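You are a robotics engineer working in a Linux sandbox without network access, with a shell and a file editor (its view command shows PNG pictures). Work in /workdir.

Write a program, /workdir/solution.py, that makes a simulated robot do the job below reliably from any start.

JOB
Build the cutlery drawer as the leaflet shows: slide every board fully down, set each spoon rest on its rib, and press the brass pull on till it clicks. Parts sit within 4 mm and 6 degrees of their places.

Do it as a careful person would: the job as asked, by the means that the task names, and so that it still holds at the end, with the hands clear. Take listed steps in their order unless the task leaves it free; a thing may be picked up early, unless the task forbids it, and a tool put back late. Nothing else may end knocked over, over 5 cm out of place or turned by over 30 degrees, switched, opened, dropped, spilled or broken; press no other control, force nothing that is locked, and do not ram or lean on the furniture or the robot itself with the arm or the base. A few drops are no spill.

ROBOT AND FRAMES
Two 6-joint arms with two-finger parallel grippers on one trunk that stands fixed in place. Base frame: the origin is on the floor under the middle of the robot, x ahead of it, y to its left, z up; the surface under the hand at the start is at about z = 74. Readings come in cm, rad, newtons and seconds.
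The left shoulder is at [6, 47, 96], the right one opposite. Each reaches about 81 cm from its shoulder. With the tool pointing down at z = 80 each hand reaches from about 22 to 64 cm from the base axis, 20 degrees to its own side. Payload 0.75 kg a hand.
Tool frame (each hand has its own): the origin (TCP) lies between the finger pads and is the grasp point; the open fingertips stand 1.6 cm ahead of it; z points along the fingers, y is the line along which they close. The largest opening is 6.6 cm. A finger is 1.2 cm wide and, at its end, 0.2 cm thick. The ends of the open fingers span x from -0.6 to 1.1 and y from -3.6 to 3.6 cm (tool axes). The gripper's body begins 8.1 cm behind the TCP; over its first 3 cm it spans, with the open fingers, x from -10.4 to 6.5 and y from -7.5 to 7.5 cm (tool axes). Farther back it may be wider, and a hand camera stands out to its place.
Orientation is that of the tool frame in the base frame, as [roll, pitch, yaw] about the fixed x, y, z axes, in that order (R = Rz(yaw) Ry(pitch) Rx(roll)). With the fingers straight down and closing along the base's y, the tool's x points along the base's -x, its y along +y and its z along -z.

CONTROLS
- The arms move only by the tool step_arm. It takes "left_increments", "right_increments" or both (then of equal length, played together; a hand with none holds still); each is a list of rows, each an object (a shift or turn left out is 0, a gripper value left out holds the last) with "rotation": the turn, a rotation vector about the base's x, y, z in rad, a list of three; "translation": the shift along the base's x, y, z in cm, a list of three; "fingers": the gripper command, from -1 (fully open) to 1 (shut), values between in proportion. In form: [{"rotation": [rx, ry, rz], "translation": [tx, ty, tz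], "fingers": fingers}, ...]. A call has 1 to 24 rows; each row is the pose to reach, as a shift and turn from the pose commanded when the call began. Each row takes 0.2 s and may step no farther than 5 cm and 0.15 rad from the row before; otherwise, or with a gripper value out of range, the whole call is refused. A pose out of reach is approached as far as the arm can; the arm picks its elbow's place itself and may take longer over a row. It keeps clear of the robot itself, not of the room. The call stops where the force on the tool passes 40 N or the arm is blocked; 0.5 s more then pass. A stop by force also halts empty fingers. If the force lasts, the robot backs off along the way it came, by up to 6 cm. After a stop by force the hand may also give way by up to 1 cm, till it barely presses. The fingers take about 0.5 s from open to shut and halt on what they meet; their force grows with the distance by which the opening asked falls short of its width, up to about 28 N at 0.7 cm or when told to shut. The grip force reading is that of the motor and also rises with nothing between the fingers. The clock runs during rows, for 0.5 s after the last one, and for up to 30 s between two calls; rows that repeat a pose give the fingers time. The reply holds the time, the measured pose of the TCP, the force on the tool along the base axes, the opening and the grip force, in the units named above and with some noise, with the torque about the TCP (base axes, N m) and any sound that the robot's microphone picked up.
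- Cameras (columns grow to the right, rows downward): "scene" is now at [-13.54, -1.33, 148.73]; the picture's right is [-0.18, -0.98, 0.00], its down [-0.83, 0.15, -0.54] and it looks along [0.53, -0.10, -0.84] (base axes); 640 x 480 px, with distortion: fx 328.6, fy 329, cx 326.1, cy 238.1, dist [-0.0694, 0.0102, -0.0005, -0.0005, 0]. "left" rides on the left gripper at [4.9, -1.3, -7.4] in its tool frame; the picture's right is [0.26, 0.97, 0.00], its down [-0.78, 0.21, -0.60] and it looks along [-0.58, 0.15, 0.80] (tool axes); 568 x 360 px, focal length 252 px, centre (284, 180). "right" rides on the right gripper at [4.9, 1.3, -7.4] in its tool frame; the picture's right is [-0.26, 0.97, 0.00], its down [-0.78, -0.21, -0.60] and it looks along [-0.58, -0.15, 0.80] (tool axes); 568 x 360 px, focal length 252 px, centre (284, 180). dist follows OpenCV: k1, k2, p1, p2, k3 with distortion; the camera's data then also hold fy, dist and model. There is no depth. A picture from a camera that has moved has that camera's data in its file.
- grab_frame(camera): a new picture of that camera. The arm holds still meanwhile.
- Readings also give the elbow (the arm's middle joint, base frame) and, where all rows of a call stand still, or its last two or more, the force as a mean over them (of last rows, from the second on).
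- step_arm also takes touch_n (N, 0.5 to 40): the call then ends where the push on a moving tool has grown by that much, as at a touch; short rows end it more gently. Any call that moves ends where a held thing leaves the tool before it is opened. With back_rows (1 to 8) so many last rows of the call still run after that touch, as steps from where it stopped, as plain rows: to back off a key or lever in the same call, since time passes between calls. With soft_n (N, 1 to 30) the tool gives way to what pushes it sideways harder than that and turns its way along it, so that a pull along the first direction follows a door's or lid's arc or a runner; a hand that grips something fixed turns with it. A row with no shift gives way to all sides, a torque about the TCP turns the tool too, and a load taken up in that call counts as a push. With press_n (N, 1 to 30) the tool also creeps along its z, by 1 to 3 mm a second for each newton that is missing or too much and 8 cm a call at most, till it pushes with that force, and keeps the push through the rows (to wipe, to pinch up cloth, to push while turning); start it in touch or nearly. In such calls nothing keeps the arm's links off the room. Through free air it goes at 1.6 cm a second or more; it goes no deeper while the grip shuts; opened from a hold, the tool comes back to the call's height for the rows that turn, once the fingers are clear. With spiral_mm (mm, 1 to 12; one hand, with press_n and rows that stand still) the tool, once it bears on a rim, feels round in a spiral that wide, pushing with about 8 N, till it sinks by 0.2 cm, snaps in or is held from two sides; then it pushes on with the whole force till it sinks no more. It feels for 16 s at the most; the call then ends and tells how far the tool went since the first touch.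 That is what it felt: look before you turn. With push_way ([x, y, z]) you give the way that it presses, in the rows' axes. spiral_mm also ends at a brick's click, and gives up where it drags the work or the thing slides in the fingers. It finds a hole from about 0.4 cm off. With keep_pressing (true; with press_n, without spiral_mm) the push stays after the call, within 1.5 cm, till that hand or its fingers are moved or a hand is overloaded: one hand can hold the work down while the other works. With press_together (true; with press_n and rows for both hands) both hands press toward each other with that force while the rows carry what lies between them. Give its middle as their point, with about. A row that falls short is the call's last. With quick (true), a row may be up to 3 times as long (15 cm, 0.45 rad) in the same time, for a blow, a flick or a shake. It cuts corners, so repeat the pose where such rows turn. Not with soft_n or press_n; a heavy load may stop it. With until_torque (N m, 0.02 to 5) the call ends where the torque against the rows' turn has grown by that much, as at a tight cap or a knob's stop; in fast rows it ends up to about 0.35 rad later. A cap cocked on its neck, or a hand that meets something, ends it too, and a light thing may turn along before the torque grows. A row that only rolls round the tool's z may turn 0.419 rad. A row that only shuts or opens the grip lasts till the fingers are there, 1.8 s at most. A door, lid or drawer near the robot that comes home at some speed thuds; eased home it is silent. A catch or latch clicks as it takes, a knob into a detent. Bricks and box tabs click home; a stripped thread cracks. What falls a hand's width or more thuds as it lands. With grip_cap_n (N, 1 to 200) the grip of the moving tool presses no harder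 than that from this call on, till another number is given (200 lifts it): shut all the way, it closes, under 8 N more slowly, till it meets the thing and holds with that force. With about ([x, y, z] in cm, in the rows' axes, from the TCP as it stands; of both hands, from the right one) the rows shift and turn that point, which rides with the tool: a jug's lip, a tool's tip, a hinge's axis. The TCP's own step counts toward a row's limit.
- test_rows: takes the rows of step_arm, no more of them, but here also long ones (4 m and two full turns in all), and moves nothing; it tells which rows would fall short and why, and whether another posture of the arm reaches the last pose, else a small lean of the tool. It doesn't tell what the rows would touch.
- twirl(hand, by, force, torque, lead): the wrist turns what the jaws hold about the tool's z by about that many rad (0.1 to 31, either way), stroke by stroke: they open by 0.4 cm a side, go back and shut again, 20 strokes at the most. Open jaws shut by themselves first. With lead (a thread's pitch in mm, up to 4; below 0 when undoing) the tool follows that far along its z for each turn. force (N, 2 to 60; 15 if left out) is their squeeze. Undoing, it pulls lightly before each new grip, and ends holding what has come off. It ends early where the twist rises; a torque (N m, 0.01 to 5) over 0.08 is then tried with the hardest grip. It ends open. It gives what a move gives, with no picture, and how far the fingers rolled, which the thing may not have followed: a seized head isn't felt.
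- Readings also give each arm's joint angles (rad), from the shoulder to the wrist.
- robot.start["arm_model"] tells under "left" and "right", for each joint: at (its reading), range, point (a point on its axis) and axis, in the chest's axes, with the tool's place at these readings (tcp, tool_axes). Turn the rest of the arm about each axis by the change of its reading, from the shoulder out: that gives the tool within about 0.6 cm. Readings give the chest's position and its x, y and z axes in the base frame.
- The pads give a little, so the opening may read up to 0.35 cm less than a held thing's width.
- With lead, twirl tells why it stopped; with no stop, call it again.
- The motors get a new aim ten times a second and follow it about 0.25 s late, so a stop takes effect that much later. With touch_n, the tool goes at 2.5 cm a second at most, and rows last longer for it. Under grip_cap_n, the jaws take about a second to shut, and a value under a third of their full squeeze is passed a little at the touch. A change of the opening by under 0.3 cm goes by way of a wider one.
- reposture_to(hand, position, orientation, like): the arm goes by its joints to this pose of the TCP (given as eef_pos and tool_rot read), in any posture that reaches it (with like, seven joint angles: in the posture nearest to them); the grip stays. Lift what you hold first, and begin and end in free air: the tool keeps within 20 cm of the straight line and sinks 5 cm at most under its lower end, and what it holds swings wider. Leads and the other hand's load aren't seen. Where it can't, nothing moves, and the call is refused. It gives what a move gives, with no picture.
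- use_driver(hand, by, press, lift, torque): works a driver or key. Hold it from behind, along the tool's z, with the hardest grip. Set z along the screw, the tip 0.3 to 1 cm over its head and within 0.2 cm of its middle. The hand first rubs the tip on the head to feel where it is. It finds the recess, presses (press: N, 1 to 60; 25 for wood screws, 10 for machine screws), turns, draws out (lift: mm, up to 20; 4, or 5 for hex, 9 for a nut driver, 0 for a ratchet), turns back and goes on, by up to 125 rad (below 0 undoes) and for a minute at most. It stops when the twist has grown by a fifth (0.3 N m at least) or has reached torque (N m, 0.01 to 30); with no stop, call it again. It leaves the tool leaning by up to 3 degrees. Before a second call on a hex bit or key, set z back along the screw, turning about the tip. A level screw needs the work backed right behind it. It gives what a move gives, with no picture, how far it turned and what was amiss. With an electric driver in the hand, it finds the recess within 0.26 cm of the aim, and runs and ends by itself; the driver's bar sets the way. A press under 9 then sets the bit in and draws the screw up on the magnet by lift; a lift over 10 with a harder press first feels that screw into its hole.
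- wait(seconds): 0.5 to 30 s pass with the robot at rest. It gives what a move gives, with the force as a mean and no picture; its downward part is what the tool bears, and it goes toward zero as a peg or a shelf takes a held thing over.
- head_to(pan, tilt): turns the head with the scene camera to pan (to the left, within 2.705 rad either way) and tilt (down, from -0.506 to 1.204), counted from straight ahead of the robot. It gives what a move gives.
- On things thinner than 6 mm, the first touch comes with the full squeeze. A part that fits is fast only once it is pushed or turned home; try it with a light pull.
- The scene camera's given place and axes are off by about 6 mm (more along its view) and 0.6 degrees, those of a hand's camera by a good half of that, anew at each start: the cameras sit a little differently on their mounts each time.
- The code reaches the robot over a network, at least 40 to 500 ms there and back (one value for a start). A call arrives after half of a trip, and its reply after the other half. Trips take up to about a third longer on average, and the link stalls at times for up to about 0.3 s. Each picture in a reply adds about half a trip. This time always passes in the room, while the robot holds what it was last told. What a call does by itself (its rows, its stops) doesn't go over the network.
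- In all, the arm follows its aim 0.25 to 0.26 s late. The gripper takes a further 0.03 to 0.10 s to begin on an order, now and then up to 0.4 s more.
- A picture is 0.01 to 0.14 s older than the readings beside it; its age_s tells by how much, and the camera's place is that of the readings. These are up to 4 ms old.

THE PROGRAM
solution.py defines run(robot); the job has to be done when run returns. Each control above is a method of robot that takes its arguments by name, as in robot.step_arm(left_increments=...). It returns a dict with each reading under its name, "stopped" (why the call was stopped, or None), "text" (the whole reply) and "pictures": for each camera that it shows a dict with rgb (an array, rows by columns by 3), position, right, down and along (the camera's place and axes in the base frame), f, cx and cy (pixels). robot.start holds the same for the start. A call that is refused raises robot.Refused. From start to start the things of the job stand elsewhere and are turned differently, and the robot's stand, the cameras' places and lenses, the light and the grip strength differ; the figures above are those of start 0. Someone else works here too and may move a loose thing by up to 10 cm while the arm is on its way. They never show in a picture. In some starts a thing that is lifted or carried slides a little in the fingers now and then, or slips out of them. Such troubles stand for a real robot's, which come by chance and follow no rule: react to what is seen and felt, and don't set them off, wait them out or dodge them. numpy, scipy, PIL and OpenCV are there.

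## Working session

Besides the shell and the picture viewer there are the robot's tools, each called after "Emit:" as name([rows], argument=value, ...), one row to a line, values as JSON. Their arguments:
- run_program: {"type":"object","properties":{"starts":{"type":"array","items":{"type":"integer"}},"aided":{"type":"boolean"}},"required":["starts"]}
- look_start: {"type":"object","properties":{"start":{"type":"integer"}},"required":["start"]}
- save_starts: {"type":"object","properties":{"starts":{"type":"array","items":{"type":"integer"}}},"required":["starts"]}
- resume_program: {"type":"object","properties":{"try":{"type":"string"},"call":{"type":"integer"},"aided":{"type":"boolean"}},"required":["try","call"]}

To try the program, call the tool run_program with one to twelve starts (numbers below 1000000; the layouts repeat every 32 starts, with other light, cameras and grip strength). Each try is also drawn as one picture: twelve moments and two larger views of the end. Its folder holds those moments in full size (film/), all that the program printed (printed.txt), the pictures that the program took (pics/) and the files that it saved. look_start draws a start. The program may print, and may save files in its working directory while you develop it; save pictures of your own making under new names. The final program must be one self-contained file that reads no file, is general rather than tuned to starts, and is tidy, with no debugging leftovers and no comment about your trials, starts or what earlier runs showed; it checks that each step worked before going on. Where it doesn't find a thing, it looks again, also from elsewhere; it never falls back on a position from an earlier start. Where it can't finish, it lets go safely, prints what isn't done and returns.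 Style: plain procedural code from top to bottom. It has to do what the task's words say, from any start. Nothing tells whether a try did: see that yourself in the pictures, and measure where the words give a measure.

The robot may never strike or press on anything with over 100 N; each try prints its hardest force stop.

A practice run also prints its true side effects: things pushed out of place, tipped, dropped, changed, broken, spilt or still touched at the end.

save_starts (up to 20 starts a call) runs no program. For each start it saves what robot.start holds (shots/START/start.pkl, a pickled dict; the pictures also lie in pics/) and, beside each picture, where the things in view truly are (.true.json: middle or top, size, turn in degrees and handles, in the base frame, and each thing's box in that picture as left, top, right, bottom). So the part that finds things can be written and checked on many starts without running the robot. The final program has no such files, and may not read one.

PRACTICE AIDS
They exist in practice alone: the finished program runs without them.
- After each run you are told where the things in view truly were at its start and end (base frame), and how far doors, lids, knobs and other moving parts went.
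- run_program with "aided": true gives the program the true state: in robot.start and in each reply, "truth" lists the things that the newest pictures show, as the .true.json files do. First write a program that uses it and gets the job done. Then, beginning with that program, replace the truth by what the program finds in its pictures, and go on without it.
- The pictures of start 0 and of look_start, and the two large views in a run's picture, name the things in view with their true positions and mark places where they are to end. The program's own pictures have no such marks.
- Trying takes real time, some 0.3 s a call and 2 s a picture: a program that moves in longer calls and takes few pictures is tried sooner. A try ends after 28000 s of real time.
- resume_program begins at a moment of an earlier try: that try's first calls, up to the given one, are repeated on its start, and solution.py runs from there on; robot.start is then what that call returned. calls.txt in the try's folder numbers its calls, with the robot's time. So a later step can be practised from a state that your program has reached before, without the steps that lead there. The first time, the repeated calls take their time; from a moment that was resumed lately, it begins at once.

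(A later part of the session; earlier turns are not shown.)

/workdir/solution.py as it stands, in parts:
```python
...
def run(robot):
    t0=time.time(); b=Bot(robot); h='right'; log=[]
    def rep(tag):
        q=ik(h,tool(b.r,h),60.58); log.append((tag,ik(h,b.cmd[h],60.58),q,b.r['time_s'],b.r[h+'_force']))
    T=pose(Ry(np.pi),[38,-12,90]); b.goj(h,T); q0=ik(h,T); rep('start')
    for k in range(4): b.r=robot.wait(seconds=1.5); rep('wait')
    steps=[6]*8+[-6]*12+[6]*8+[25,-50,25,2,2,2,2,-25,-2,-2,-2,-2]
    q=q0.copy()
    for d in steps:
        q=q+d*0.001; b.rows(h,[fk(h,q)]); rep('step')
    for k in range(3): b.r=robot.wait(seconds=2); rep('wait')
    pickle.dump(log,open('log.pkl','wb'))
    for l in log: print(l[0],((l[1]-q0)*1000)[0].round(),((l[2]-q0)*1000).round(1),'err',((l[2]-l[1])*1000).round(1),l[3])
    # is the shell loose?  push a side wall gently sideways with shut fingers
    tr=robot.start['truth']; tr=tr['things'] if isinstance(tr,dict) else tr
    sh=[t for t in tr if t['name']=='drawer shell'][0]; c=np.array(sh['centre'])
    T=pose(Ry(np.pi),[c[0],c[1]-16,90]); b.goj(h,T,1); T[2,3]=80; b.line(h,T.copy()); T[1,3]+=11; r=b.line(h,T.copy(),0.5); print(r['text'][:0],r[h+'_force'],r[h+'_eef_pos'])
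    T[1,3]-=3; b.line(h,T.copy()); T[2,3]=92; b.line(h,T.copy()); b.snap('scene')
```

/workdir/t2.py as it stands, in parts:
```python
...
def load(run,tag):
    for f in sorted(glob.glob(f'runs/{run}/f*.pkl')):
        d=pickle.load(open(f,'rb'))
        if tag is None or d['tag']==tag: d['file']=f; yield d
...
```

```bash
cd /workdir && cat kin.py ex.py vis.py
```

```text
import numpy as np, pickle, os, time, sys, cv2
from scipy.spatial.transform import Rotation as Rot
np.set_printoptions(precision=3,suppress=True,linewidth=160)
def rpy(r): return Rot.from_euler('xyz',r).as_matrix()
def Rz(a): c,s=np.cos(a),np.sin(a); return np.array([[c,-s,0],[s,c,0],[0,0,1.]])
def Ry(a): c,s=np.cos(a),np.sin(a); return np.array([[c,0,s],[0,1.,0],[-s,0,c]])
def Rx(a): c,s=np.cos(a),np.sin(a); return np.array([[1.,0,0],[0,c,-s],[0,s,c]])
def pose(R=np.eye(3),p=(0,0,0)):
    T=np.eye(4); T[:3,:3]=R; T[:3,3]=p; return T
def inv(T): return pose(T[:3,:3].T,-T[:3,:3].T@T[:3,3])
def rv(R): return Rot.from_matrix(R).as_rotvec()
def rot(w): return Rot.from_rotvec(w).as_matrix()
def wrap(a): return (a+np.pi)%(2*np.pi)-np.pi
SIDE={'left':-1,'right':1}
L1,A1,L2,L3=np.hypot(30,6),np.arctan2(6,30),30.0,20.0
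LO=np.array([-3.054,-1.815,0.035,-3.054,-1.832,-3.054]); HI=np.array([3.054,1.221,3.106,3.054,2.199,3.054])
def shoulder(h): return np.array([6,-47.*SIDE[h],96])
def fk(h,q):
    s=SIDE[h]; B=Rz(s*q[0]); e=shoulder(h)+B@Ry(q[1]+A1)[:,2]*L1
    F=B@Ry(q[1]+q[2]); w=e+F[:,2]*L2
    R=F@Rz(s*q[3])@Ry(q[4])@Rz(s*q[5])
    return pose(R,w+R[:,2]*L3)
def ik(h,T,reach=60.0):
    s=SIDE[h]; w=T[:3,3]-T[:3,2]*L3-shoulder(h); d=np.linalg.norm(w)
    if d>reach or d<12: return None
    q0=np.arctan2(w[1],w[0]); r=np.hypot(w[0],w[1])
    bend=np.pi-np.arccos((L1**2+L2**2-d*d)/(2*L1*L2))
    a=np.arctan2(r,w[2])-np.arccos((L1**2+d*d-L2**2)/(2*L1*d))
    M=(Rz(q0)@Ry(a+bend)).T@T[:3,:3]
    q=np.array([s*q0,a-A1,bend+A1,s*np.arctan2(M[1,2],M[0,2]),np.arccos(np.clip(M[2,2],-1,1)),s*np.arctan2(M[2,1],-M[2,0])])
    return q if np.all(q>LO+0.03) and np.all(q<HI-0.03) else None
def joints(r,h): return np.delete(np.array(r[h+'_joint angles']),2)
def tool(r,h): return pose(rpy(r[h+'_tool_rot']),r[h+'_eef_pos'])
def campose(p): return pose(Rot.from_matrix(np.array([p['right'],p['down'],p['along']]).T).as_matrix(),p['position'])
from kin import *
class Bot:
    def __init__(s,robot):
        s.robot=robot; s.r=robot.start; s.cmd={h:tool(s.r,h) for h in SIDE}; s.log=[]
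        s.mount={'left':pose(rot([-0.544,-0.418,1.264]),[4.85,-1.27,-7.37]),'right':pose(rot([-0.449,-0.582,1.759]),[4.85,1.28,-7.39])}
        s.n=0
    def rows(s,h,Ts,f=None,**kw):
        for i in range(0,len(Ts),24):
            T0=s.cmd[h]; rows=[]
            for T in Ts[i:i+24]:
                row=dict(translation=(T[:3,3]-T0[:3,3]).tolist(),rotation=rv(T[:3,:3]@T0[:3,:3].T).tolist())
                if f is not None: row['fingers']=f
                rows.append(row)
            s.r=s.robot.step_arm(**{h+'_increments':rows},**kw); s.cmd[h]=T
            if s.r['stopped'] or 'out of reach' in s.r['text']:
                print('STOP',s.r['stopped'],[l for l in s.r['text'].split('\n') if 'reach' in l]); s.cmd[h]=tool(s.r,h); break
        return s.r
    def goj(s,h,T,f=None):
        q0=ik(h,s.cmd[h],60.55); q1=ik(h,T)
        if q0 is None: q0=joints(s.r,h)
        n=2
        while True:
            Ts=[s.cmd[h]]+[fk(h,q0+(q1-q0)*(i+1)/n) for i in range(n)]
            if all(np.linalg.norm(a[:3,3]-b[:3,3])<3.5 and np.linalg.norm(rv(a[:3,:3]@b[:3,:3].T))<0.14 for a,b in zip(Ts,Ts[1:])): break
            n+=1
        return s.rows(h,Ts[1:],f)
    def line(s,h,T,step=2.0,f=None,**kw):
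        T0=s.cmd[h]; d=T[:3,3]-T0[:3,3]; w=rv(T[:3,:3]@T0[:3,:3].T)
        n=int(max(1,np.ceil(np.linalg.norm(d)/step),np.ceil(np.linalg.norm(w)/0.12)))
        return s.rows(h,[pose(rot(w*(i+1)/n)@T0[:3,:3],T0[:3,3]+d*(i+1)/n) for i in range(n)],f,**kw)
    def snap(s,c,tag=''):
        r=s.robot.grab_frame(camera=c); d={k:v for k,v in s.r.items() if k not in('pictures','truth')}
        d.update(r); d['cam']=c; d['tag']=tag; d['cmd']=dict(s.cmd)
        pickle.dump(d,open(f'f{s.n:03d}.pkl','wb')); cv2.imwrite(f'f{s.n:03d}.png',r['pictures'][c]['rgb'][:,:,::-1]); s.n+=1
        return d
    def view(s,h,cam,target,pix=(284,75),clear=84):
        cam=np.array(cam,float); z=np.array(target,float)-cam; z/=np.linalg.norm(z)
        ray=np.array([pix[0]-284,pix[1]-180,251.7]); ray/=np.linalg.norm(ray)
        R0=Rot.align_vectors([z],[ray])[0].as_matrix(); best=None
        for a in np.arange(0,6.28,0.1):
            T=pose(rot(z*a)@R0,cam)@inv(s.mount[h]); q=ik(h,T,59.5)
            if q is None: continue
            P=np.array([[x,y,zz,1] for x,y,zz in [(0,3.6,1.6),(0,-3.6,1.6),(-10.4,7.5,-8),(-10.4,-7.5,-8),(6.5,7.5,-8),(6.5,-7.5,-8)]])@T.T
            if P[:,2].min()<clear or q[4]<0.4: continue
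            c=T[2,2]*2+0.1*abs(q[5])+0.3*abs(q[3])
            if best is None or c<best[0]: best=(c,T)
        if best is None: print('no view',h,cam,target); return None
        return best[1]
    def look(s,h,cam,target,tag='',**kw):
        T=s.view(h,cam,target,**kw)
        if T is None: return
        s.goj(h,T); return s.snap(h,tag)
from kin import *
# ---------------------------------------------------------------- shapes
WOOD,FLOOR,RIB,STEEL,GREEN,WALNUT,BRASS,BLACK,TABLE=range(9)
def box_planes(lo,hi):
    return np.hstack([np.vstack([np.eye(3),-np.eye(3)]),np.r_[hi,-np.asarray(lo)][:,None]])
def solid(adds,cuts=()):
    """Shape made of boxes (x0,x1,y0,y1,z0,z1,material) with boxes cut out."""
    every=list(adds)+list(cuts)
    grid=[np.unique(np.round([b[2*a+k] for b in every for k in (0,1)],4)) for a in range(3)]
    mid=[(g[1:]+g[:-1])/2 for g in grid]
    cell=np.full([len(m) for m in mid],-1)
    for b in every:
        cell[np.ix_(*[(mid[a]>min(b[2*a:2*a+2]))&(mid[a]<max(b[2*a:2*a+2])) for a in range(3)])]=b[6] if len(b)>6 else -1
    planes,mats,todo=[],[],cell.copy()
    while (todo>=0).any():
        lo=np.argwhere(todo>=0)[0]; hi=lo+1; m=todo[tuple(lo)]
        for a in (2,1,0):
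            while hi[a]<cell.shape[a]:
                part=[slice(l,h) for l,h in zip(lo,hi)]; part[a]=hi[a]
                if not (todo[tuple(part)]==m).all(): break
                hi[a]+=1
        todo[tuple(slice(l,h) for l,h in zip(lo,hi))]=-1
        planes.append(box_planes([grid[a][lo[a]] for a in range(3)],[grid[a][hi[a]] for a in range(3)])); mats.append(m)
    full=np.pad(cell>=0,1); edges=[]
    for a in range(3):
        b,c=(a+1)%3,(a+2)%3; f=full.transpose(a,b,c).astype(int)
        code=f[:,:-1,:-1]+2*f[:,1:,:-1]+4*f[:,:-1,1:]+8*f[:,1:,1:]
        code[~np.isin(code,(1,2,4,8,7,11,13,14))]=0
        for j,k in np.argwhere(code.any(0)):
            turns=np.flatnonzero(np.diff(code[:,j,k]))
            for i0,i1 in zip(turns,turns[1:]):
                if code[i0+1,j,k]:
                    e=np.zeros((2,3)); e[:,a]=grid[a][[i0,i1]]; e[:,b]=grid[b][j]; e[:,c]=grid[c][k]; edges.append(e)
    cutb=np.array([np.sort(np.reshape(b[:6],(3,2)),1).T for b in cuts]).reshape(-1,2,3)
    return finish(planes,mats,edges,cutb)
def finish(planes,mats,edges,cuts=np.zeros((0,2,3))):
    edges=np.array(edges,float); pts=edges.reshape(-1,3)
    return dict(planes=np.array(planes,np.float32),mats=np.array(mats),edges=edges,cuts=cuts,lo=pts.min(0),hi=pts.max(0))
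def hit_pieces(planes,origin,rays):
    """Entry distance and entered plane for rays from one origin, per convex piece."""
    num=planes[:,:,3]-planes[:,:,:3]@origin.astype(np.float32)
    near=np.full((len(rays),len(planes)),-1e9,np.float32); far=-near; side=np.zeros(near.shape,np.int8)
    for k in range(planes.shape[1]):
        den=rays@planes[:,k,:3].T; den[np.abs(den)<1e-9]=1e-9
        t=num[:,k]/den; entering=den<0
        new=entering&(t>near); near=np.where(new,t,near); side[new]=k
        far=np.where(entering,far,np.minimum(far,t))
    return np.where((near<far)&(near>0),near,np.inf),side
def cast(bodies,origin,rays):
    """Nearest surface along each ray: distance, material, upward part of its normal, whether it lies in a groove, body."""
    with np.errstate(divide='ignore'):
        dist=np.where(rays[:,2]<0,(74-origin[2])/rays[:,2],1e4)
    mat=np.full(len(rays),TABLE); up=np.ones(len(rays)); deep=np.zeros(len(rays),bool); who=np.full(len(rays),-1)
    dist=dist+3
    for n,body in enumerate(bodies):
        S,T=body['shape'],body['T']; o=(origin-T[:3,3])@T[:3,:3]; d=(rays@T[:3,:3]).astype(np.float32)
        with np.errstate(divide='ignore',invalid='ignore'):
            ta,tb=(S['lo']-o)/d,(S['hi']-o)/d
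        near,far=np.minimum(ta,tb).max(1),np.maximum(ta,tb).min(1)
        i=np.flatnonzero((near<far)&(far>0)&(near<dist))
        if not len(i): continue
        t,side=hit_pieces(S['planes'],o,d[i]); piece=t.argmin(1); row=np.arange(len(i)); t=t[row,piece]
        ok=t<dist[i]; normal=S['planes'][piece,side[row,piece],:3][ok]; i=i[ok]
        dist[i]=t[ok]; mat[i]=S['mats'][piece[ok]]; up[i]=normal@T[2,:3]; who[i]=n
        p=(o+d[i]*t[ok,None]+0.02*normal)[:,None]
        deep[i]=((p>S['cuts'][:,0])&(p<S['cuts'][:,1])).all(2).any(1)
    return dist,mat,up,deep,who
# ---------------------------------------------------------------- pictures
def make_view(pic,T=None):
    rgb=pic['rgb']; K=np.array([[pic['f'],0,pic['cx']],[0,pic.get('fy',pic['f']),pic['cy']],[0,0,1.]])
    K[:2,2]-=0.5
    if 'dist' in pic:
        mx,my=cv2.initUndistortRectifyMap(K,np.array(pic['dist'],float),None,K,rgb.shape[1::-1],cv2.CV_32FC1)
        rgb=cv2.remap(rgb,mx,my,cv2.INTER_CUBIC)
    img=cv2.GaussianBlur(rgb.astype(np.float32),(0,0),0.6)
    return dict(rgb=rgb,img=img,K=K,T=campose(pic) if T is None else T.copy(),moves=[],blind=np.zeros(rgb.shape[:2],bool))
def project(view,P):
    c=(P-view['T'][:3,3])@view['T'][:3,:3]; K=view['K']
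    return c[...,:2]/c[...,2:]*K[[0,1],[0,1]]+K[:2,2],c
def pixel_rays(view,uv):
    K=view['K']; uv=np.asarray(uv,float)
    d=np.concatenate([(uv-K[:2,2])/K[[0,1],[0,1]],np.ones(uv.shape[:-1]+(1,))],-1)@view['T'][:3,:3].T
    return d/np.linalg.norm(d,axis=-1,keepdims=True)
ALBEDO=np.array([1.0,0.97,0.55,0.6,0.5,0.3,0.8,0.12,0.68])
def edge_samples(view,bodies,wanted,gap=5.0):
    """Visible points on the edges of the wanted bodies, with the contrast expected across them."""
    E=np.concatenate([bodies[n]['shape']['edges']@bodies[n]['T'][:3,:3].T+bodies[n]['T'][:3,3] for n in wanted])
    owner=np.concatenate([[n]*len(bodies[n]['shape']['edges']) for n in wanted])
    index=np.concatenate([np.arange(len(bodies[n]['shape']['edges'])) for n in wanted])
    H,W=view['blind'].shape; K=view['K']; C=view['T']
    c=(E-C[:3,3])@C[:3,:3]; t0,t1=np.zeros(len(E)),np.ones(len(E))
    for plane in ([K[0,0],0,K[0,2]-3],[-K[0,0],0,W-4-K[0,2]],[0,K[1,1],K[1,2]-3],[0,-K[1,1],H-4-K[1,2]]):
        a,b=c[:,0]@plane,c[:,1]@plane; t=a/np.where(np.abs(a-b)<1e-9,1e-9,a-b)
        t0=np.where(a<0,np.maximum(t0,np.where(b<0,2,t)),t0); t1=np.where((b<0)&(a>=0),np.minimum(t1,t),t1)
    k=np.flatnonzero(t1>t0); along=E[k,1]-E[k,0]
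    ends=E[k,:1]+np.stack([t0[k],t1[k]],1)[:,:,None]*along[:,None]
    uv,c=project(view,ends); span=uv[:,1]-uv[:,0]; length=np.linalg.norm(span,axis=1)
    count=np.where(length>3,np.maximum(1,(length-2)//gap),0).astype(int)
    e=np.repeat(np.arange(len(k)),count); s=(np.arange(len(e))-np.repeat(np.cumsum(count)-count,count)+0.5)/count[e]
    w=s/c[e,1,2]/(s/c[e,1,2]+(1-s)/c[e,0,2])
    P=ends[e,0]+w[:,None]*(ends[e,1]-ends[e,0]); uv=uv[e,0]+s[:,None]*span[e]
    tangent=span[e]/length[e,None]; normal=tangent[:,::-1]*[-1,1]
    ok=~view['blind'][np.round(uv[:,1]).astype(int),np.round(uv[:,0]).astype(int)]
    far=np.linalg.norm(P-C[:3,3],axis=1)
    i=np.flatnonzero(ok); i=i[cast(bodies,C[:3,3],pixel_rays(view,uv[i]))[0]>far[i]-0.03]
    sides=cast(bodies,C[:3,3],pixel_rays(view,np.concatenate([uv[i]-1.5*normal[i],uv[i]+1.5*normal[i]])))
    dist,mat,up,deep,who=[x.reshape(2,-1) for x in sides]
    light=ALBEDO[mat]*np.where(deep,0.4,0.7+0.3*np.clip(up,0,1))
    light=np.where((mat==GREEN)&(up>0.7),1.0,light)
    sign=np.log(light[1]/light[0]); sign[(mat==STEEL).any(0)|(mat==BRASS).any(0)]=0
    out=dict(P=P[i],uv=uv[i],normal=normal[i],tangent=tangent[i],body=owner[k][e][i],edge=index[k][e][i],sign=sign,
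             half=np.minimum(gap,length[e][i]/count[e][i]-1)/2,mat=mat.T,up=up.T,deep=deep.T)
    keep=(dist>far[i]-0.6).all(0)|(who==out['body']).all(0)
    keep&=~((mat==BLACK)&(who!=out['body'])).any(0)
    return {a:b[keep] for a,b in out.items()}
def edge_profiles(view,S,reach):
    """Edge strength at each pixel step along each sample's normal, and where between pixels its peaks lie."""
    steps=np.arange(-reach-2,reach+3,dtype=np.float32); total=0
    line=S['uv'][:,None]+steps[:,None]*S['normal'][:,None]
    for k in (-0.75,-0.25,0.25,0.75):
        p=(line+(k*S['half'][:,None]*S['tangent'])[:,None]).astype(np.float32)
        total=total+cv2.remap(view['img'],p[...,0],p[...,1],cv2.INTER_LINEAR,borderMode=cv2.BORDER_REPLICATE)/4
    slope=(total[:,2:]-total[:,:-2])/2; size=np.sqrt((slope**2).mean(2)); grey=total.mean(2)
    mid=size[:,1:-1]; bend=2*mid-size[:,2:]-size[:,:-2]
    peak=(mid>=size[:,2:])&(mid>size[:,:-2])
    shift=np.where(peak,(size[:,2:]-size[:,:-2])/(2*np.maximum(bend,1e-6)),0)
    contrast=3*mid/((grey[:,4:]+grey[:,:-4])/2+15)
    strength=contrast**2/(contrast**2+0.1**2)
    agree=np.sign(slope[:,1:-1].mean(2))*S['sign'][:,None]
    strength*=np.where(np.abs(S['sign'])[:,None]<0.15,0.6,np.where(agree>0,1,np.where(agree>-0.3,0.4,0.05)))
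    H,W=view['blind'].shape; u,v=np.round(line[:,2:-2]).astype(int).transpose(2,0,1)
    unseen=(u<1)|(u>W-2)|(v<1)|(v>H-2)|view['blind'][np.clip(v,0,H-1),np.clip(u,0,W-1)]
    S['contrast']=contrast*np.sign(slope[:,1:-1].mean(2))
    return np.where(peak&~unseen,strength,0),shift,unseen
def draw(view,bodies,wanted,scale=2,gap=3):
    S=edge_samples(view,bodies,wanted,gap); im=cv2.resize(view['rgb'][:,:,::-1],None,fx=scale,fy=scale,interpolation=cv2.INTER_CUBIC)
    st,sh,_=edge_profiles(view,S,1); ok=(st*(np.abs(np.arange(-1,2)+sh)<1)).max(1)>0.25
    for (u,v),o in zip(S['uv'],ok):
        cv2.circle(im,(int(round(((u+.5)*scale-.5)*16)),int(round(((v+.5)*scale-.5)*16))),12,(0,255,0) if o else (0,0,255),-1,cv2.LINE_AA,4)
    return im
# ---------------------------------------------------------------- fitting
def freedom(frame,shift,turn):
    """A rigid motion that the fit may apply, with its spread along and about the axes of frame."""
    return dict(F=frame.copy(),sigma=np.r_[np.broadcast_to(shift,3),np.radians(np.broadcast_to(turn,3))]+1e-6,x=np.zeros(6))
def jacobian(view,S,bodies,free):
    c=(S['P']-view['T'][:3,3])@view['T'][:3,:3]; n=S['normal']*view['K'][[0,1],[0,1]]
    g=np.c_[n/c[:,2:],-(n*c[:,:2]).sum(1)/c[:,2]**2]@view['T'][:3,:3].T
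    J=[]
    for f in free:
        acts=np.array([any(f is m for m in b['moves']) for b in bodies],float)[S['body']]-any(f is m for m in view['moves'])
        R=f['F'][:3,:3]; J.append(acts[:,None]*np.c_[g@R,np.cross(S['P']-f['F'][:3,3],g)@R]*f['sigma'])
    return np.hstack(J)
def apply(step,free,things):
    for f,x in zip(free,step.reshape(-1,6)):
        d=x*f['sigma']; M=f['F']@pose(rot(d[3:]),d[:3])@inv(f['F']); f['x']=f['x']+x
        for t in things:
            if any(f is m for m in t['moves']): t['T']=M@t['T']
def pull_tables(strength,shift,unseen,width):
    """For each half-pixel place on each normal: the score there, and the peak that draws it."""
    N,M=strength.shape; n=min(M,max(3,M//4))
    top=np.argpartition(-strength,n-1,1)[:,:n]; s=np.take_along_axis(strength,top,1).astype(np.float32)
    at=(top+np.take_along_axis(shift,top,1)).astype(np.float32); x=np.arange(2*M-1,dtype=np.float32)/2
    score=np.zeros((N,len(x)),np.float32); aim=np.zeros_like(score)
    for k in range(n):
        v=s[:,k,None]/(1+((x-at[:,k,None])/width)**2)**2; better=v>score
        score=np.where(better,v,score); aim=np.where(better,at[:,k,None],aim)
    return score,aim-M//2,np.repeat(unseen,2,1)[:,:len(x)]
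RNG=np.random.default_rng(0)
def fit_step(views,bodies,wanted,free,reach,widths,starts,gap):
    J,prof,S_all=[],[],[]
    for view,want in zip(views,wanted):
        S=edge_samples(view,bodies,want,gap)
        if len(S['P']): J.append(jacobian(view,S,bodies,free)); prof.append(edge_profiles(view,S,reach)); S['view']=view; S_all.append(S)
    D=6*len(free)
    if not J: return dict(score=0,share=0,count=0,cov=np.eye(D))
    J=np.vstack(J).astype(np.float32); prof=[np.vstack(p) for p in zip(*prof)]
    now=np.concatenate([f['x'] for f in free]); row=np.arange(len(J)); JJ=(J[:,:,None]*J[:,None]).reshape(len(J),-1)
    X=np.vstack([np.zeros(D),RNG.normal(size=(starts-1,D))*RNG.uniform(0.3,1.3,(starts-1,1))-now])
    for width in widths:
        score,aim,unseen=pull_tables(*prof,width); trust=1/(1+width**2)
        for _ in range(3):
            d=(X@J.T).astype(np.float32); at=np.clip(np.round(2*(d+reach)).astype(int),0,4*reach)
            inside=np.abs(d)<=reach; w=score[row,at]*inside; r=aim[row,at]-d
            A=trust*(w@JJ).reshape(-1,D,D)+np.eye(D)
            X=X+np.linalg.solve(A,(trust*(w*r)@J-now-X)[...,None])[...,0]
        merit=(w+0.2*(unseen[row,at]|~inside)).sum(1)-1.0*((X+now)**2).sum(1)
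        order=np.argsort(-merit)[:max(1,len(X)*2//3)]; X,w,A,merit,r=X[order],w[order],A[order],merit[order],r[order]
    apply(X[0],free,list(views)+list(bodies))
    return dict(score=merit[0],share=w[0].mean(),count=w[0].sum(),cov=np.linalg.inv(A[0]),S=S_all,w=w[0],r=r[0],J=J)
def fit(views,bodies,wanted,free,reach=12,starts=100):
    if reach>14: fit_step(views,bodies,wanted,free,reach,(12,8,5,3,2),starts,9.0)
    if reach>4: fit_step(views,bodies,wanted,free,min(reach,14),(5,3,2,1.3),starts if reach<=14 else 1,7.0)
    fit_step(views,bodies,wanted,free,4,(2,1.3),1,5.0)
    return fit_step(views,bodies,wanted,free,3,(1.3,1.0),1,4.0)
```

```bash
cd /workdir && cat geo.py cal.py calf.py t2.py t3.py mont.py; cat cal.json; ls runs; ls start0/pics
```

```text
from vis import *
def mirror(boxes,axis):
    out=list(boxes)
    for b in boxes:
        b=list(b); b[2*axis],b[2*axis+1]=-b[2*axis+1],-b[2*axis]; out.append(tuple(b))
    return out
SHELL=solid([(-17.4,16.6,-10.6,10.6,0,0.9,FLOOR)]+mirror([(-17.4,16.6,10.6,11.9,0,7,WOOD),(16.6,17.2,11.1,11.4,2.5,5.5,STEEL),(17.2,17.4,10.6,11.9,2.5,5.5,STEEL),
   (-9.7,-9.2,1.2,4.2,0.9,1.3,RIB),(-9.7,-9.2,6.6,9.6,0.9,1.3,RIB)],1),
   mirror([(-16.4,-15.4,10.6,11.1,0.9,7),(14.6,15.6,10.6,11.1,0.9,7),(3.9,4.6,10.6,11.1,0.9,7),(9.1,9.8,10.6,11.1,0.9,7)],1))
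END=solid([(-11,11,-0.45,0.45,0,6.1,WOOD)],[(x-0.35,x+0.35,-0.45,-0.05,0,6.1) for x in (-5.4,0,5.4)])
LONG=solid([(-15.45,15.45,-0.3,0.3,0,4.8,WOOD)],[(x-0.35,x+0.35,-0.3,0.3,2.4,4.8) for x in (4.65,9.85)])
CROSS=solid([(-11,11,-0.3,0.3,0,4.8,WOOD)],[(x-0.35,x+0.35,-0.3,0.3,0,2.4) for x in (-5.4,0,5.4)])
def body(shape,T): return dict(shape=shape,T=T,moves=[])
def dark_mask(rgb):
    im=cv2.GaussianBlur(rgb.astype(np.float32),(0,0),1.0)
    m=((im.max(2)<75)&(im[...,0]-im[...,2]<16)).astype(np.uint8)
    m=cv2.morphologyEx(m,cv2.MORPH_OPEN,np.ones((9,9),np.uint8))
    return cv2.dilate(m,np.ones((9,9),np.uint8))>0
from t2 import *
P0=dict(x1=16.7,wi=10.7,gd=11.11,fl=0.9,ga0=-16.3,ga1=-15.3,gb0=14.6,gb1=15.6,gc0=4.1,gc1=4.8,gd0=9.1,gd1=9.8,rx0=-9.7,rx1=-9.2,rz=1.3,ra0=1.2,ra1=4.2,rb0=6.6,rb1=9.6,
  n0=11.15,n1=11.45,h0=10.72,h1=11.88,hx=17.25,tz0=2.5,tz1=5.5,
  eg0=5.05,eg1=5.75,egm=0.35,egd=-0.1,et=0.45,
  ls0=4.3,ls1=5.0,ls2=9.5,ls3=10.2,lsz=2.4,lt=0.3,
  cg0=5.05,cg1=5.75,cgm=0.35,csz=2.4,ct=0.3,
  ft=0.75,rec=2.7,recz=8.15,ch0=10.4,ch1=12.2,cs0=11.0,cs1=11.6,cy=1.35,cz0=1.4,cz1=5.2,fl0=9.7,fl1=12.9,fy=0.85,fz0=1.9,
  Lx=7.6,Lb0=5.8,Lz=2.2,Ly0=-10.2,Ly1=10.4,Rx=6.6,Rb0=4.8,Rz=2.21,Ry0=-7.0,Ry1=6.6,
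  pl0=-1.75,pl1=-0.2,pl2=0.05,pl3=1.75,pz=1.35,pzl=0.8)
def shapes(p):
    globals().update({'_'+k:v for k,v in p.items()}); S={}
    S['shell']=solid([(-17.4,_x1,-_wi,_wi,0,_fl,FLOOR)]+mirror([(-17.4,_x1,_wi,11.9,0,7,WOOD),(_x1,_hx,_n0,_n1,_tz0,_tz1,STEEL),(_hx,17.4,_h0,_h1,_tz0,_tz1,STEEL),
      (_rx0,_rx1,_ra0,_ra1,_fl,_rz,RIB),(_rx0,_rx1,_rb0,_rb1,_fl,_rz,RIB)],1),
      mirror([(a,b,_wi,_gd,_fl,7) for a,b in ((_ga0,_ga1),(_gb0,_gb1),(_gc0,_gc1),(_gd0,_gd1))],1))
    S['end']=solid([(-11,11,-_et,_et,0,6.1,WOOD)],[(a,b,-_et,_egd,0,6.1) for a,b in ((_eg0,_eg1),(-_eg1,-_eg0),(-_egm,_egm))])
    S['long']=solid([(-15.45,15.45,-_lt,_lt,0,4.8,WOOD)],[(a,b,-_lt,_lt,_lsz,4.8) for a,b in ((_ls0,_ls1),(_ls2,_ls3))])
    S['cross']=solid([(-11,11,-_ct,_ct,0,4.8,WOOD)],[(a,b,-_ct,_ct,0,_csz) for a,b in ((_cg0,_cg1),(-_cg1,-_cg0),(-_cgm,_cgm))])
    S['front']=solid([(-13.4,13.4,-_ft,_ft,0,8.4,GREEN)]+mirror([(_fl0,_fl1,_ft,_fy,_fz0,_cz1,STEEL),(_ch0,_ch1,_ft,_cy,_cz0,_cz1,STEEL)],0),[(-_rec,_rec,-_ft,_ft,_recz,8.4)]+mirror([(_cs0,_cs1,_ft,_cy,_cz0,_cz1)],0))
    S['front']['cuts']=S['front']['cuts'][1:]
    S['rackL']=solid([(-_Lx,_Lx,_Ly0,_Ly1,0,0.6,WALNUT)]+mirror([(_Lb0,_Lx,_Ly0,_Ly1,0.6,_Lz,WALNUT)],0))
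    S['rackR']=solid([(-_Rx,_Rx,_Ry0,_Ry1,0,0.6,WALNUT)]+mirror([(_Rb0,_Rx,_Ry0,_Ry1,0.6,_Rz,WALNUT)],0))
    S['pull']=solid([(-2,2,-2.5,2.5,_pz,1.6,BRASS),(-2,_pl0,-2.5,2.5,0,_pz,BRASS),(_pl1,_pl2,-2.5,2.5,0,_pz,BRASS),(_pl3,2,-2.5,2.5,_pzl,_pz,BRASS)])
    return S
def world(run,S):
    B=[]; add=lambda k,T:B.append(dict(shape=S[k],T=T,moves=[],kind=k))
    t=truth(run,'drawer shell')[0]; add('shell',pose(Rz(np.radians(t['yaw'])),t['centre'][:2]+[74]))
    for n,k in (('grooved end board','end'),('long divider','long'),('cross divider','cross')):
        for t in truth(run,n): add(k,pose(np.eye(3),t['centre'][:2]+[74.6]))
    x=B[-1]['T'][0,3]
    t=truth(run,'drawer front')[0]; add('front',pose(Rz(np.radians(t['yaw']+90)),t['centre'][:2]+[t['foot_top_z'][0]])@pose(np.eye(3),[0,-0.3,0]))
    t=truth(run,'edge pull')[0]; add('pull',pose(Rz(np.radians(t['yaw'])),t['centre'][:2]+[t['foot_top_z'][0]]))
    add('rackL',pose(np.eye(3),[x-3,28.5,74])); add('rackR',pose(np.eye(3),[x,-34.2,74]))
    return B
if __name__=='__main__':
    p=dict(P0)
    if os.path.exists('cal.json'): p.update(json.load(open('cal.json')))
    keys=list(p); S=shapes(p)
    runs=['006_start23','007_start2','007_start20','007_start22','008_start25','008_start3']
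    W={r:world(r,S) for r in runs}; V=[]; free=[]
    for r in runs:
        for b in W[r]:
            k=b['kind']
            f=freedom(b['T'],[.05,.05,.01] if k=='shell' else [.01,.01,.01] if k[:4]=='rack' else [.05,.05,.02],[.01,.01,.4] if k in('shell','pull') else 0.01 if k[:4]=='rack' else [.7,.05,.3]); b['moves']=[f]; free.append(f)
        for d in load(r,None):
            if d['tag'] in('park','fingers'): continue
            h=d['cam']; v=make_view(d['pictures'][h]); v['blind']=dark_mask(v['rgb']); del v['rgb']
            f=freedom(tool(d,h),0.7,3); v['moves']=[f]; v['run']=r; v['file']=d['file']; v['h']=h; v['Tr']=tool(d,h); v['C0']=v['T'].copy(); v['cmd']=d['cmd'][h]
            want=[i for i,b in enumerate(W[r]) if b['kind'][:4]!='rack']
            res=fit([v],W[r],[want],[f],30,200)
            if res['share']>0.33 and res['count']>25: V.append(v); free.append(f)
            else: print('drop',d['file'],res['share'],res['count'])
    idx={id(f):i for i,f in enumerate(free)}; n=6*len(free)
    for it,wd in enumerate([4,3,3,2,2,1.5,1.5,1,1,1]):
        S=shapes(p); dS={}
        for k in keys:
            q=dict(p); q[k]+=0.0004; S2=shapes(q)
            for s in S:
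                if S2[s]['edges'].shape!=S[s]['edges'].shape: print('topology',k); continue
                dd=(S2[s]['edges']-S[s]['edges'])/0.0004
                if np.abs(dd).max()>0 and np.abs(dd).max()<2: dS.setdefault(s,[]).append((keys.index(k),dd.mean(1)))
        A=np.zeros((n+len(keys),)*2); g=np.zeros(n+len(keys)); tot=cnt=0
        for v in V:
            B=W[v['run']]
            for b in B: b['shape']=S[b['kind']]
            E=edge_samples(v,B,range(len(B)),4.0); fl=v['moves']+[b['moves'][0] for b in B]
            J=jacobian(v,E,B,fl); R=int(2*wd+1); sc,aim,_=pull_tables(*edge_profiles(v,E,R),wd); w=sc[:,2*R]; r=aim[:,2*R]
            Jp=np.zeros((len(w),len(keys)))
            for i,b in enumerate(B):
                m=E['body']==i; f=b['moves'][0]; gr=(J[m,6*(i+1):6*(i+1)+3]/f['sigma'][:3])
                for k,dd in dS.get(b['kind'],[]): Jp[m,k]=(gr*dd[E['edge'][m]]).sum(1)
            cols=np.r_[np.concatenate([6*idx[id(f)]+np.arange(6) for f in fl]),n+np.arange(len(keys))]; JJ=np.c_[J,Jp]
            A[np.ix_(cols,cols)]+=JJ.T@(JJ*w[:,None])/wd**2; g[cols]+=JJ.T@(w*r)/wd**2; tot+=w.sum(); cnt+=len(w); v['share']=w.mean()
        A[np.arange(n),np.arange(n)]+=1; g[:n]-=np.concatenate([f['x'] for f in free]); A[n+np.arange(len(keys)),n+np.arange(len(keys))]+=25
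        x=np.linalg.solve(A,g)*1.3
        apply(x[:n],free,V+[b for r in runs for b in W[r]])
        for k,dx in zip(keys,x[n:]): p[k]+=dx
        print(it,tot/cnt)
    sd=np.sqrt(np.diag(np.linalg.inv(A))[n:])
    print(' '.join(f'{k}={p[k]:.3f}({s*1000:.0f})' for k,s in zip(keys,sd)))
    json.dump(p,open('cal.json','w'))
    pickle.dump(dict(V=[{k:v[k] for k in('T','C0','Tr','cmd','h','run','file','share')} for v in V],W={r:[(b['kind'],b['T']) for b in W[r]] for r in runs}),open('cal.pkl','wb'))
from t2 import *
from scipy.optimize import least_squares
MOUNT={'left':pose(rot([-0.544,-0.418,1.264]),[4.85,-1.27,-7.37]),'right':pose(rot([-0.449,-0.582,1.759]),[4.85,1.28,-7.39])}
def lines(p,w,s):
    xa,xb,t,zt,ka,kb,kt,yi,ki=p; L=4.5
    P=lambda x,y,z:np.array([x,s*(w/2+yi+y),z])
    return [(P(xb,0,zt),P(xb+kb*L,ki*L,zt-L)),(P(xa,t,zt),P(xa-ka*L*.6,t+kt*L*.6,zt-L*.6)),(P(xa,0,zt),P(xb,0,zt))]
data=[]
for s in range(32):
    d=pickle.load(open(f'shots/{s}/start.pkl','rb'))
    for h in SIDE: data.append(((s,h),h,6.6,make_view(d['pictures'][h])))
for s in (2,20,22):
    for d in load(f'007_start{s}','fingers'):
        h=d['cam']; w=d[h+'_gripper_width']
        if 2<w<6: data.append(((s,h),h,w,make_view(d['pictures'][h])))
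keys=sorted({k for k,*_ in data}); p=np.array([-0.6,0.6,0.2,1.6,0.25,0.25,0.4,0.0,0.0]); mt={k:np.zeros(3) for k in keys}
def geom(p,m,h,w,v):
    v['T']=pose(np.eye(3),m)@MOUNT[h]; out=[]
    for s in (-1,1):
        c=project(v,np.array([0,s*(w/2+0.5),-0.5]))[0]
        for n,(a,b) in enumerate(lines(p,w,s)):
            if n==2 and abs(s*w/2-MOUNT[h][1,3])<1.5: continue
            t=np.linspace(0.2,0.8,4) if n==2 else np.linspace(0.06,1,14); uv=project(v,a+t[:,None]*(b-a))[0]
            tg=uv[-1]-uv[0]; tg/=np.linalg.norm(tg); nr=tg[::-1]*[-1,1]
            if n==2: nr*=np.sign(-nr[0]*s)
            elif n==0: nr*=np.sign(-nr[0]*s)
            else: nr*=np.sign(-nr[1])
            out.append(np.c_[uv,np.tile(nr,(len(t),1))])
    return np.vstack(out)
for it,R in enumerate([40,25,12,6,4,3,3]):
    obs=[]
    for k,h,w,v in data:
        g=geom(p,mt[k],h,w,v); S=dict(uv=g[:,:2],normal=g[:,2:],tangent=g[:,[3,2]]*[1,-1],half=np.full(len(g),2.),sign=np.ones(len(g)))
        st,sh,_=edge_profiles(v,S,R); st=st*np.abs(S['contrast']); i=st.argmax(1); n=np.arange(len(g))
        obs.append((g[:,:2]+g[:,2:]*(i-R+sh[n,i])[:,None],(st[n,i]>0.25)*1.0))
    A=np.zeros((9+3*len(keys),)*2); b=np.zeros(len(A)); rs=[]
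    for (k,h,w,v),(o,wt) in zip(data,obs):
        def f(x): g=geom(x[:9],x[9:],h,w,v); return ((g[:,:2]-o)*g[:,2:]).sum(1)
        x=np.r_[p,mt[k]]; r=f(x); J=np.array([(f(x+1e-4*e)-r)/1e-4 for e in np.eye(12)]).T; ww=wt/(1+(r/(R/3))**2)**2/(R/3)**2
        c=np.r_[np.arange(9),9+3*keys.index(k)+np.arange(3)]; A[np.ix_(c,c)]+=J.T@(J*ww[:,None]); b[c]-=J.T@(ww*r); rs.append(r[wt>0])
    A[np.arange(9),np.arange(9)]+=4; A[np.arange(9,len(A)),np.arange(9,len(A))]+=10; b[9:]-=10*np.concatenate([mt[k] for k in keys])
    x=np.linalg.solve(A,b); p=p+x[:9]
    for i,k in enumerate(keys): mt[k]=mt[k]+x[9+3*i:12+3*i]
    print(p,np.median(np.abs(np.concatenate(rs))))
M=np.array([mt[k] for k in keys]); print(M.mean(0),M.std(0))
for s in (23,2,20,22): print(s,mt[(s,'left')],mt[(s,'right')])
from geo import *
from mont import mont
import glob
def load(run,tag):
    for f in sorted(glob.glob(f'runs/{run}/f*.pkl')):
        d=pickle.load(open(f,'rb'))
        if tag is None or d['tag']==tag: d['file']=f; yield d
def truth(run,name):
    s=int(run.split('start')[1])%32; th={}
    for c in ['scene','left','right']:
        for t in json.load(open(f'shots/{s}/pics/000_{c}.true.json'))['things']: th[(t['name'],tuple(t['centre']))]=t
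    return [t for t in th.values() if t['name']==name]
import json
if __name__=='__main__':
  ims=[];lab=[]
  for run in ('007_start2','007_start20','007_start22'):
    for d in load(run,'edge pull'):
        v=d['pictures']['right']['rgb'][:,:,::-1]
        hsv=cv2.cvtColor(np.ascontiguousarray(v),cv2.COLOR_BGR2HSV); m=(hsv[...,1]>170)&(hsv[...,2]>70)&(hsv[...,0]>16)&(hsv[...,0]<30)
        m[200:]=0; m[:,400:]=0
        c=np.median(np.argwhere(m),0)[::-1] if m.sum()>200 else (245,100)
        im=cv2.getRectSubPix(np.ascontiguousarray(v),(150,130),(int(c[0])+.5,int(c[1])+.5))
        ims.append(im); lab.append(d['file'][-11:-4])
  print(len(ims)); mont(ims[:12],'v/a.png',4,None,2.6,lab)
from kin import *
from scipy.optimize import least_squares
D=pickle.load(open('cal.pkl','rb'))
def torque(h,q):
    # rough gravity torque per joint: point masses
    def U(q):
        s=SIDE[h]; B=Rz(s*q[0]); e=(B@Ry(q[1]+A1)[:,2]*L1)[2]; w=e+(B@Ry(q[1]+q[2]))[2,2]*L2; T=fk(h,q)
        return 9.81*0.01*(0.8*e*0.68+0.5*(e+0.35*(w-e))+0.4*(e+0.85*(w-e))+0.12*(w+4*T[2,2])+0.7*(w+9*T[2,2]+1.0*T[2,0]))
    return np.array([(U(q+1e-4*np.eye(6)[i])-U(q))/1e-4 for i in range(6)])
for run in ['006_start23','007_start2','007_start20','007_start22']:
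  for h in SIDE:
    V=[v for v in D['V'] if v['run']==run and v['h']==h]
    M0=inv(V[0]['Tr'])@V[0]['C0']; Q=[ik(h,v['Tr'],60.58) for v in V]
    ok=[i for i in range(len(V)) if Q[i] is not None]; V=[V[i] for i in ok]; Q=np.array([Q[i] for i in ok])
    tq=np.array([torque(h,q) for q in Q]); dirn=np.sign(np.diff(Q,axis=0,prepend=Q[:1]))
    def res(x,mode):
        out=[]
        for v,q,t,dn in zip(V,Q,tq,dirn):
            dq=x[:6].copy()
            if mode>=1: dq+=-x[12:18]*t
            if mode>=2: dq+=-x[18:24]*np.where([1,0,0,1,0,1],dn,0)
            if mode>=3: dq+=x[24:30]*(q-Q.mean(0))
            E=inv(fk(h,q+dq)@M0@pose(rot(x[9:12]),x[6:9]))@v['T']; E=M0@E@inv(M0)
            out+= [E[:3,3]*10, np.degrees(rv(E[:3,:3]))*3]
        return np.r_[np.concatenate(out),x[:6]*5,x[6:9]*3,x[9:12]*200,x[12:]*20]
    print(run,h,len(V))
    raw=np.array([np.r_[(inv(v['Tr'])@v['T']@inv(M0))[:3,3],np.degrees(rv((inv(v['Tr'])@v['T']@inv(M0))[:3,:3]))] for v in V]); print('  raw mean',raw.mean(0).round(2),'sd',raw.std(0).round(2))
    for mode in (0,1,2):
        r=least_squares(res,np.zeros(30),args=(mode,),loss='soft_l1',f_scale=2); e=r.fun[:6*len(V)].reshape(-1,6)
        print('  ',mode,'mad mm',(1.48*np.median(np.abs(e[:,:3]),0)).round(1),'deg',(1.48*np.median(np.abs(e[:,3:]),0)/3).round(2),'off',(r.x[:6]*1000).round(),'mnt',r.x[6:9].round(2),'k',(r.x[12:18]*1000).round(),'bl',(r.x[18:24]*1000).round())
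import sys, cv2, numpy as np
def mont(files,out,cols=2,crop=None,scale=1.0,labels=None):
    ims=[]
    for i,f in enumerate(files):
        im=cv2.imread(f) if isinstance(f,str) else f
        if crop: im=im[crop[1]:crop[3],crop[0]:crop[2]]
        im=cv2.resize(im,None,fx=scale,fy=scale,interpolation=cv2.INTER_CUBIC)
        cv2.putText(im,str(labels[i] if labels else i),(4,16),0,0.55,(0,255,255),2)
        ims.append(im)
    h=max(i.shape[0] for i in ims); w=max(i.shape[1] for i in ims)
    rows=(len(ims)+cols-1)//cols
    M=np.zeros((rows*h,cols*w,3),np.uint8)
    for i,im in enumerate(ims):
        M[(i//cols)*h:(i//cols)*h+im.shape[0],(i%cols)*w:(i%cols)*w+im.shape[1]]=im
    cv2.imwrite(out,M)
{"x1": 16.806063050264136, "wi": 10.660055822555226, "gd": 11.18347825640765, "fl": 0.8822464972149354, "ga0": -16.42264660505488, "ga1": -15.455884175932393, "gb0": 14.852290587040484, "gb1": 15.812823212546817, "gc0": 3.5984378674341353, "gc1": 4.254290042521932, "gd0": 9.129240393209706, "gd1": 9.782135086614701, "rx0": -9.643157032609464, "rx1": -9.052498789572578, "rz": 1.4670666653681224, "ra0": 1.136581622310433, "ra1": 4.351474460001819, "rb0": 6.629630784762662, "rb1": 9.865174403461854, "n0": 11.178259593558733, "n1": 11.418898745052754, "h0": 10.602482327542923, "h1": 11.951337113373496, "hx": 17.314779195695024, "tz0": 2.2863730444501345, "tz1": 5.278831753152613, "eg0": 5.128287039691029, "eg1": 5.793803749246552, "egm": 0.3316918630541848, "egd": -0.054247071928370104, "et": 0.4583296488911852, "ls0": 3.875695610708815, "ls1": 4.526258659226763, "ls2": 9.393699794316397, "ls3": 10.048095930594236, "lsz": 2.4260867571653737, "lt": 0.31508897951210263, "cg0": 5.131201283597133, "cg1": 5.790204278530567, "cgm": 0.32641071389242354, "csz": 2.4442330329933615, "ct":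 0.3109885839874265, "ft": 0.7506111372031257, "rec": 2.569392103568834, "recz": 8.098683250210554, "ch0": 10.257076813621527, "ch1": 12.182856562251228, "cs0": 10.938405135984693, "cs1": 11.495313819284492, "cy": 1.3424702662364758, "cz0": 1.911632766806106, "cz1": 5.162725436798151, "fl0": 9.941354225138124, "fl1": 13.017928339560523, "fy": 0.8233642246581567, "fz0": 2.203355586535888, "Lx": 7.736927194758374, "Lb0": 6.521176097560839, "Lz": 2.022218836742843, "Ly0": -9.540899756056403, "Ly1": 10.452954263334941, "Rx": 6.773215005156039, "Rb0": 5.495368217541896, "Rz": 2.025853162880515, "Ry0": -6.7426378530477225, "Ry1": 6.04811635344086, "pl0": -1.987594877203312, "pl1": -0.04683263463202564, "pl2": -0.03441687974522281, "pl3": 1.9982817244199635, "pz": 1.5917291094877701, "pzl": 0.9122169128239489}002_start1
004_start1
005_start23
006_start23
007_start2
007_start20
007_start22
008_start25
008_start3
009_start20
000_left.json
000_left.png
000_right.json
000_right.png
000_scene.json
000_scene.png
```

View /workdir/start0/pics/000_scene.png

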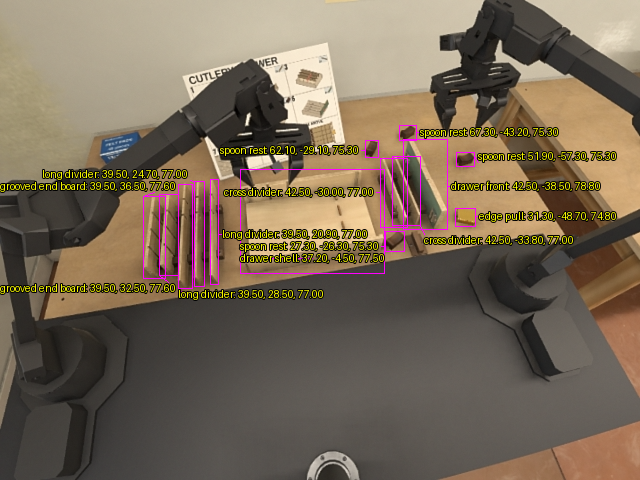

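```bash
cd /workdir && sed -i 's/\[25,-50,25,2,2,2,2,-25,-2,-2,-2,-2\]/[25,-25,-25,25,2,2,2,2,-25,-2,-2,-2,-2]/' solution.py && python -c "
import json
for t in json.load(open('shots/20/pics/000_scene.true.json'))['things']: print(t)
"
```

```text
{'name': 'drawer shell', 'centre': [41.4, -2.5, 77.5], 'size': [34.8, 23.8, 7.0], 'yaw': -1.0, 'tilt': 0, 'foot_top_z': [74.0, 81.0], 'box': [267, 134, 363, 251]}
{'name': 'grooved end board', 'centre': [39.5, 36.5, 77.6], 'size': [0.9, 22.0, 6.1], 'yaw': -90.0, 'tilt': 0, 'foot_top_z': [74.6, 80.7], 'box': [162, 169, 184, 246]}
{'name': 'grooved end board', 'centre': [39.5, 32.5, 77.6], 'size': [0.9, 22.0, 6.1], 'yaw': -90.0, 'tilt': 0, 'foot_top_z': [74.6, 80.7], 'box': [177, 168, 197, 244]}
{'name': 'long divider', 'centre': [39.5, 28.5, 77.0], 'size': [30.9, 0.6, 4.8], 'yaw': 0.0, 'tilt': 0, 'foot_top_z': [74.6, 79.4], 'box': [194, 158, 210, 257]}
{'name': 'long divider', 'centre': [39.5, 24.7, 77.0], 'size': [30.9, 0.6, 4.8], 'yaw': 0.0, 'tilt': 0, 'foot_top_z': [74.6, 79.4], 'box': [209, 157, 222, 256]}
{'name': 'long divider', 'centre': [39.5, 20.9, 77.0], 'size': [30.9, 0.6, 4.8], 'yaw': 0.0, 'tilt': 0, 'foot_top_z': [74.6, 79.4], 'box': [224, 156, 234, 254]}
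{'name': 'cross divider', 'centre': [42.5, -30.0, 77.0], 'size': [0.6, 22.0, 4.8], 'yaw': -90.0, 'tilt': 0, 'foot_top_z': [74.6, 79.4], 'box': [391, 144, 415, 212]}
{'name': 'cross divider', 'centre': [42.5, -33.8, 77.0], 'size': [0.6, 22.0, 4.8], 'yaw': -90.0, 'tilt': 0, 'foot_top_z': [74.6, 79.4], 'box': [403, 143, 428, 211]}
{'name': 'spoon rest', 'centre': [36.8, -61.6, 75.3], 'size': [2.4, 4.6, 2.6], 'yaw': -46.0, 'tilt': 0, 'foot_top_z': [74.0, 76.6], 'box': [495, 177, 516, 195]}
{'name': 'spoon rest', 'centre': [44.2, -51.1, 75.3], 'size': [2.4, 4.6, 2.6], 'yaw': 154.0, 'tilt': 0, 'foot_top_z': [74.0, 76.6], 'box': [456, 163, 475, 177]}
{'name': 'spoon rest', 'centre': [64.0, -24.8, 75.3], 'size': [2.4, 4.6, 2.6], 'yaw': -165.0, 'tilt': 0, 'foot_top_z': [74.0, 76.6], 'box': [363, 125, 379, 139]}
{'name': 'spoon rest', 'centre': [60.9, -46.5, 75.3], 'size': [2.4, 4.6, 2.6], 'yaw': -142.0, 'tilt': 0, 'foot_top_z': [74.0, 76.6], 'box': [429, 126, 443, 141]}
{'name': 'drawer front', 'centre': [42.5, -38.5, 78.8], 'size': [2.1, 26.8, 8.4], 'yaw': -90.0, 'tilt': 0, 'foot_top_z': [74.6, 83.0], 'box': [414, 127, 455, 216]}
{'name': 'edge pull', 'centre': [37.3, -54.4, 74.8], 'size': [4.0, 5.0, 1.6], 'yaw': -118.0, 'tilt': 0, 'foot_top_z': [74.0, 75.6], 'box': [474, 178, 491, 196]}
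```

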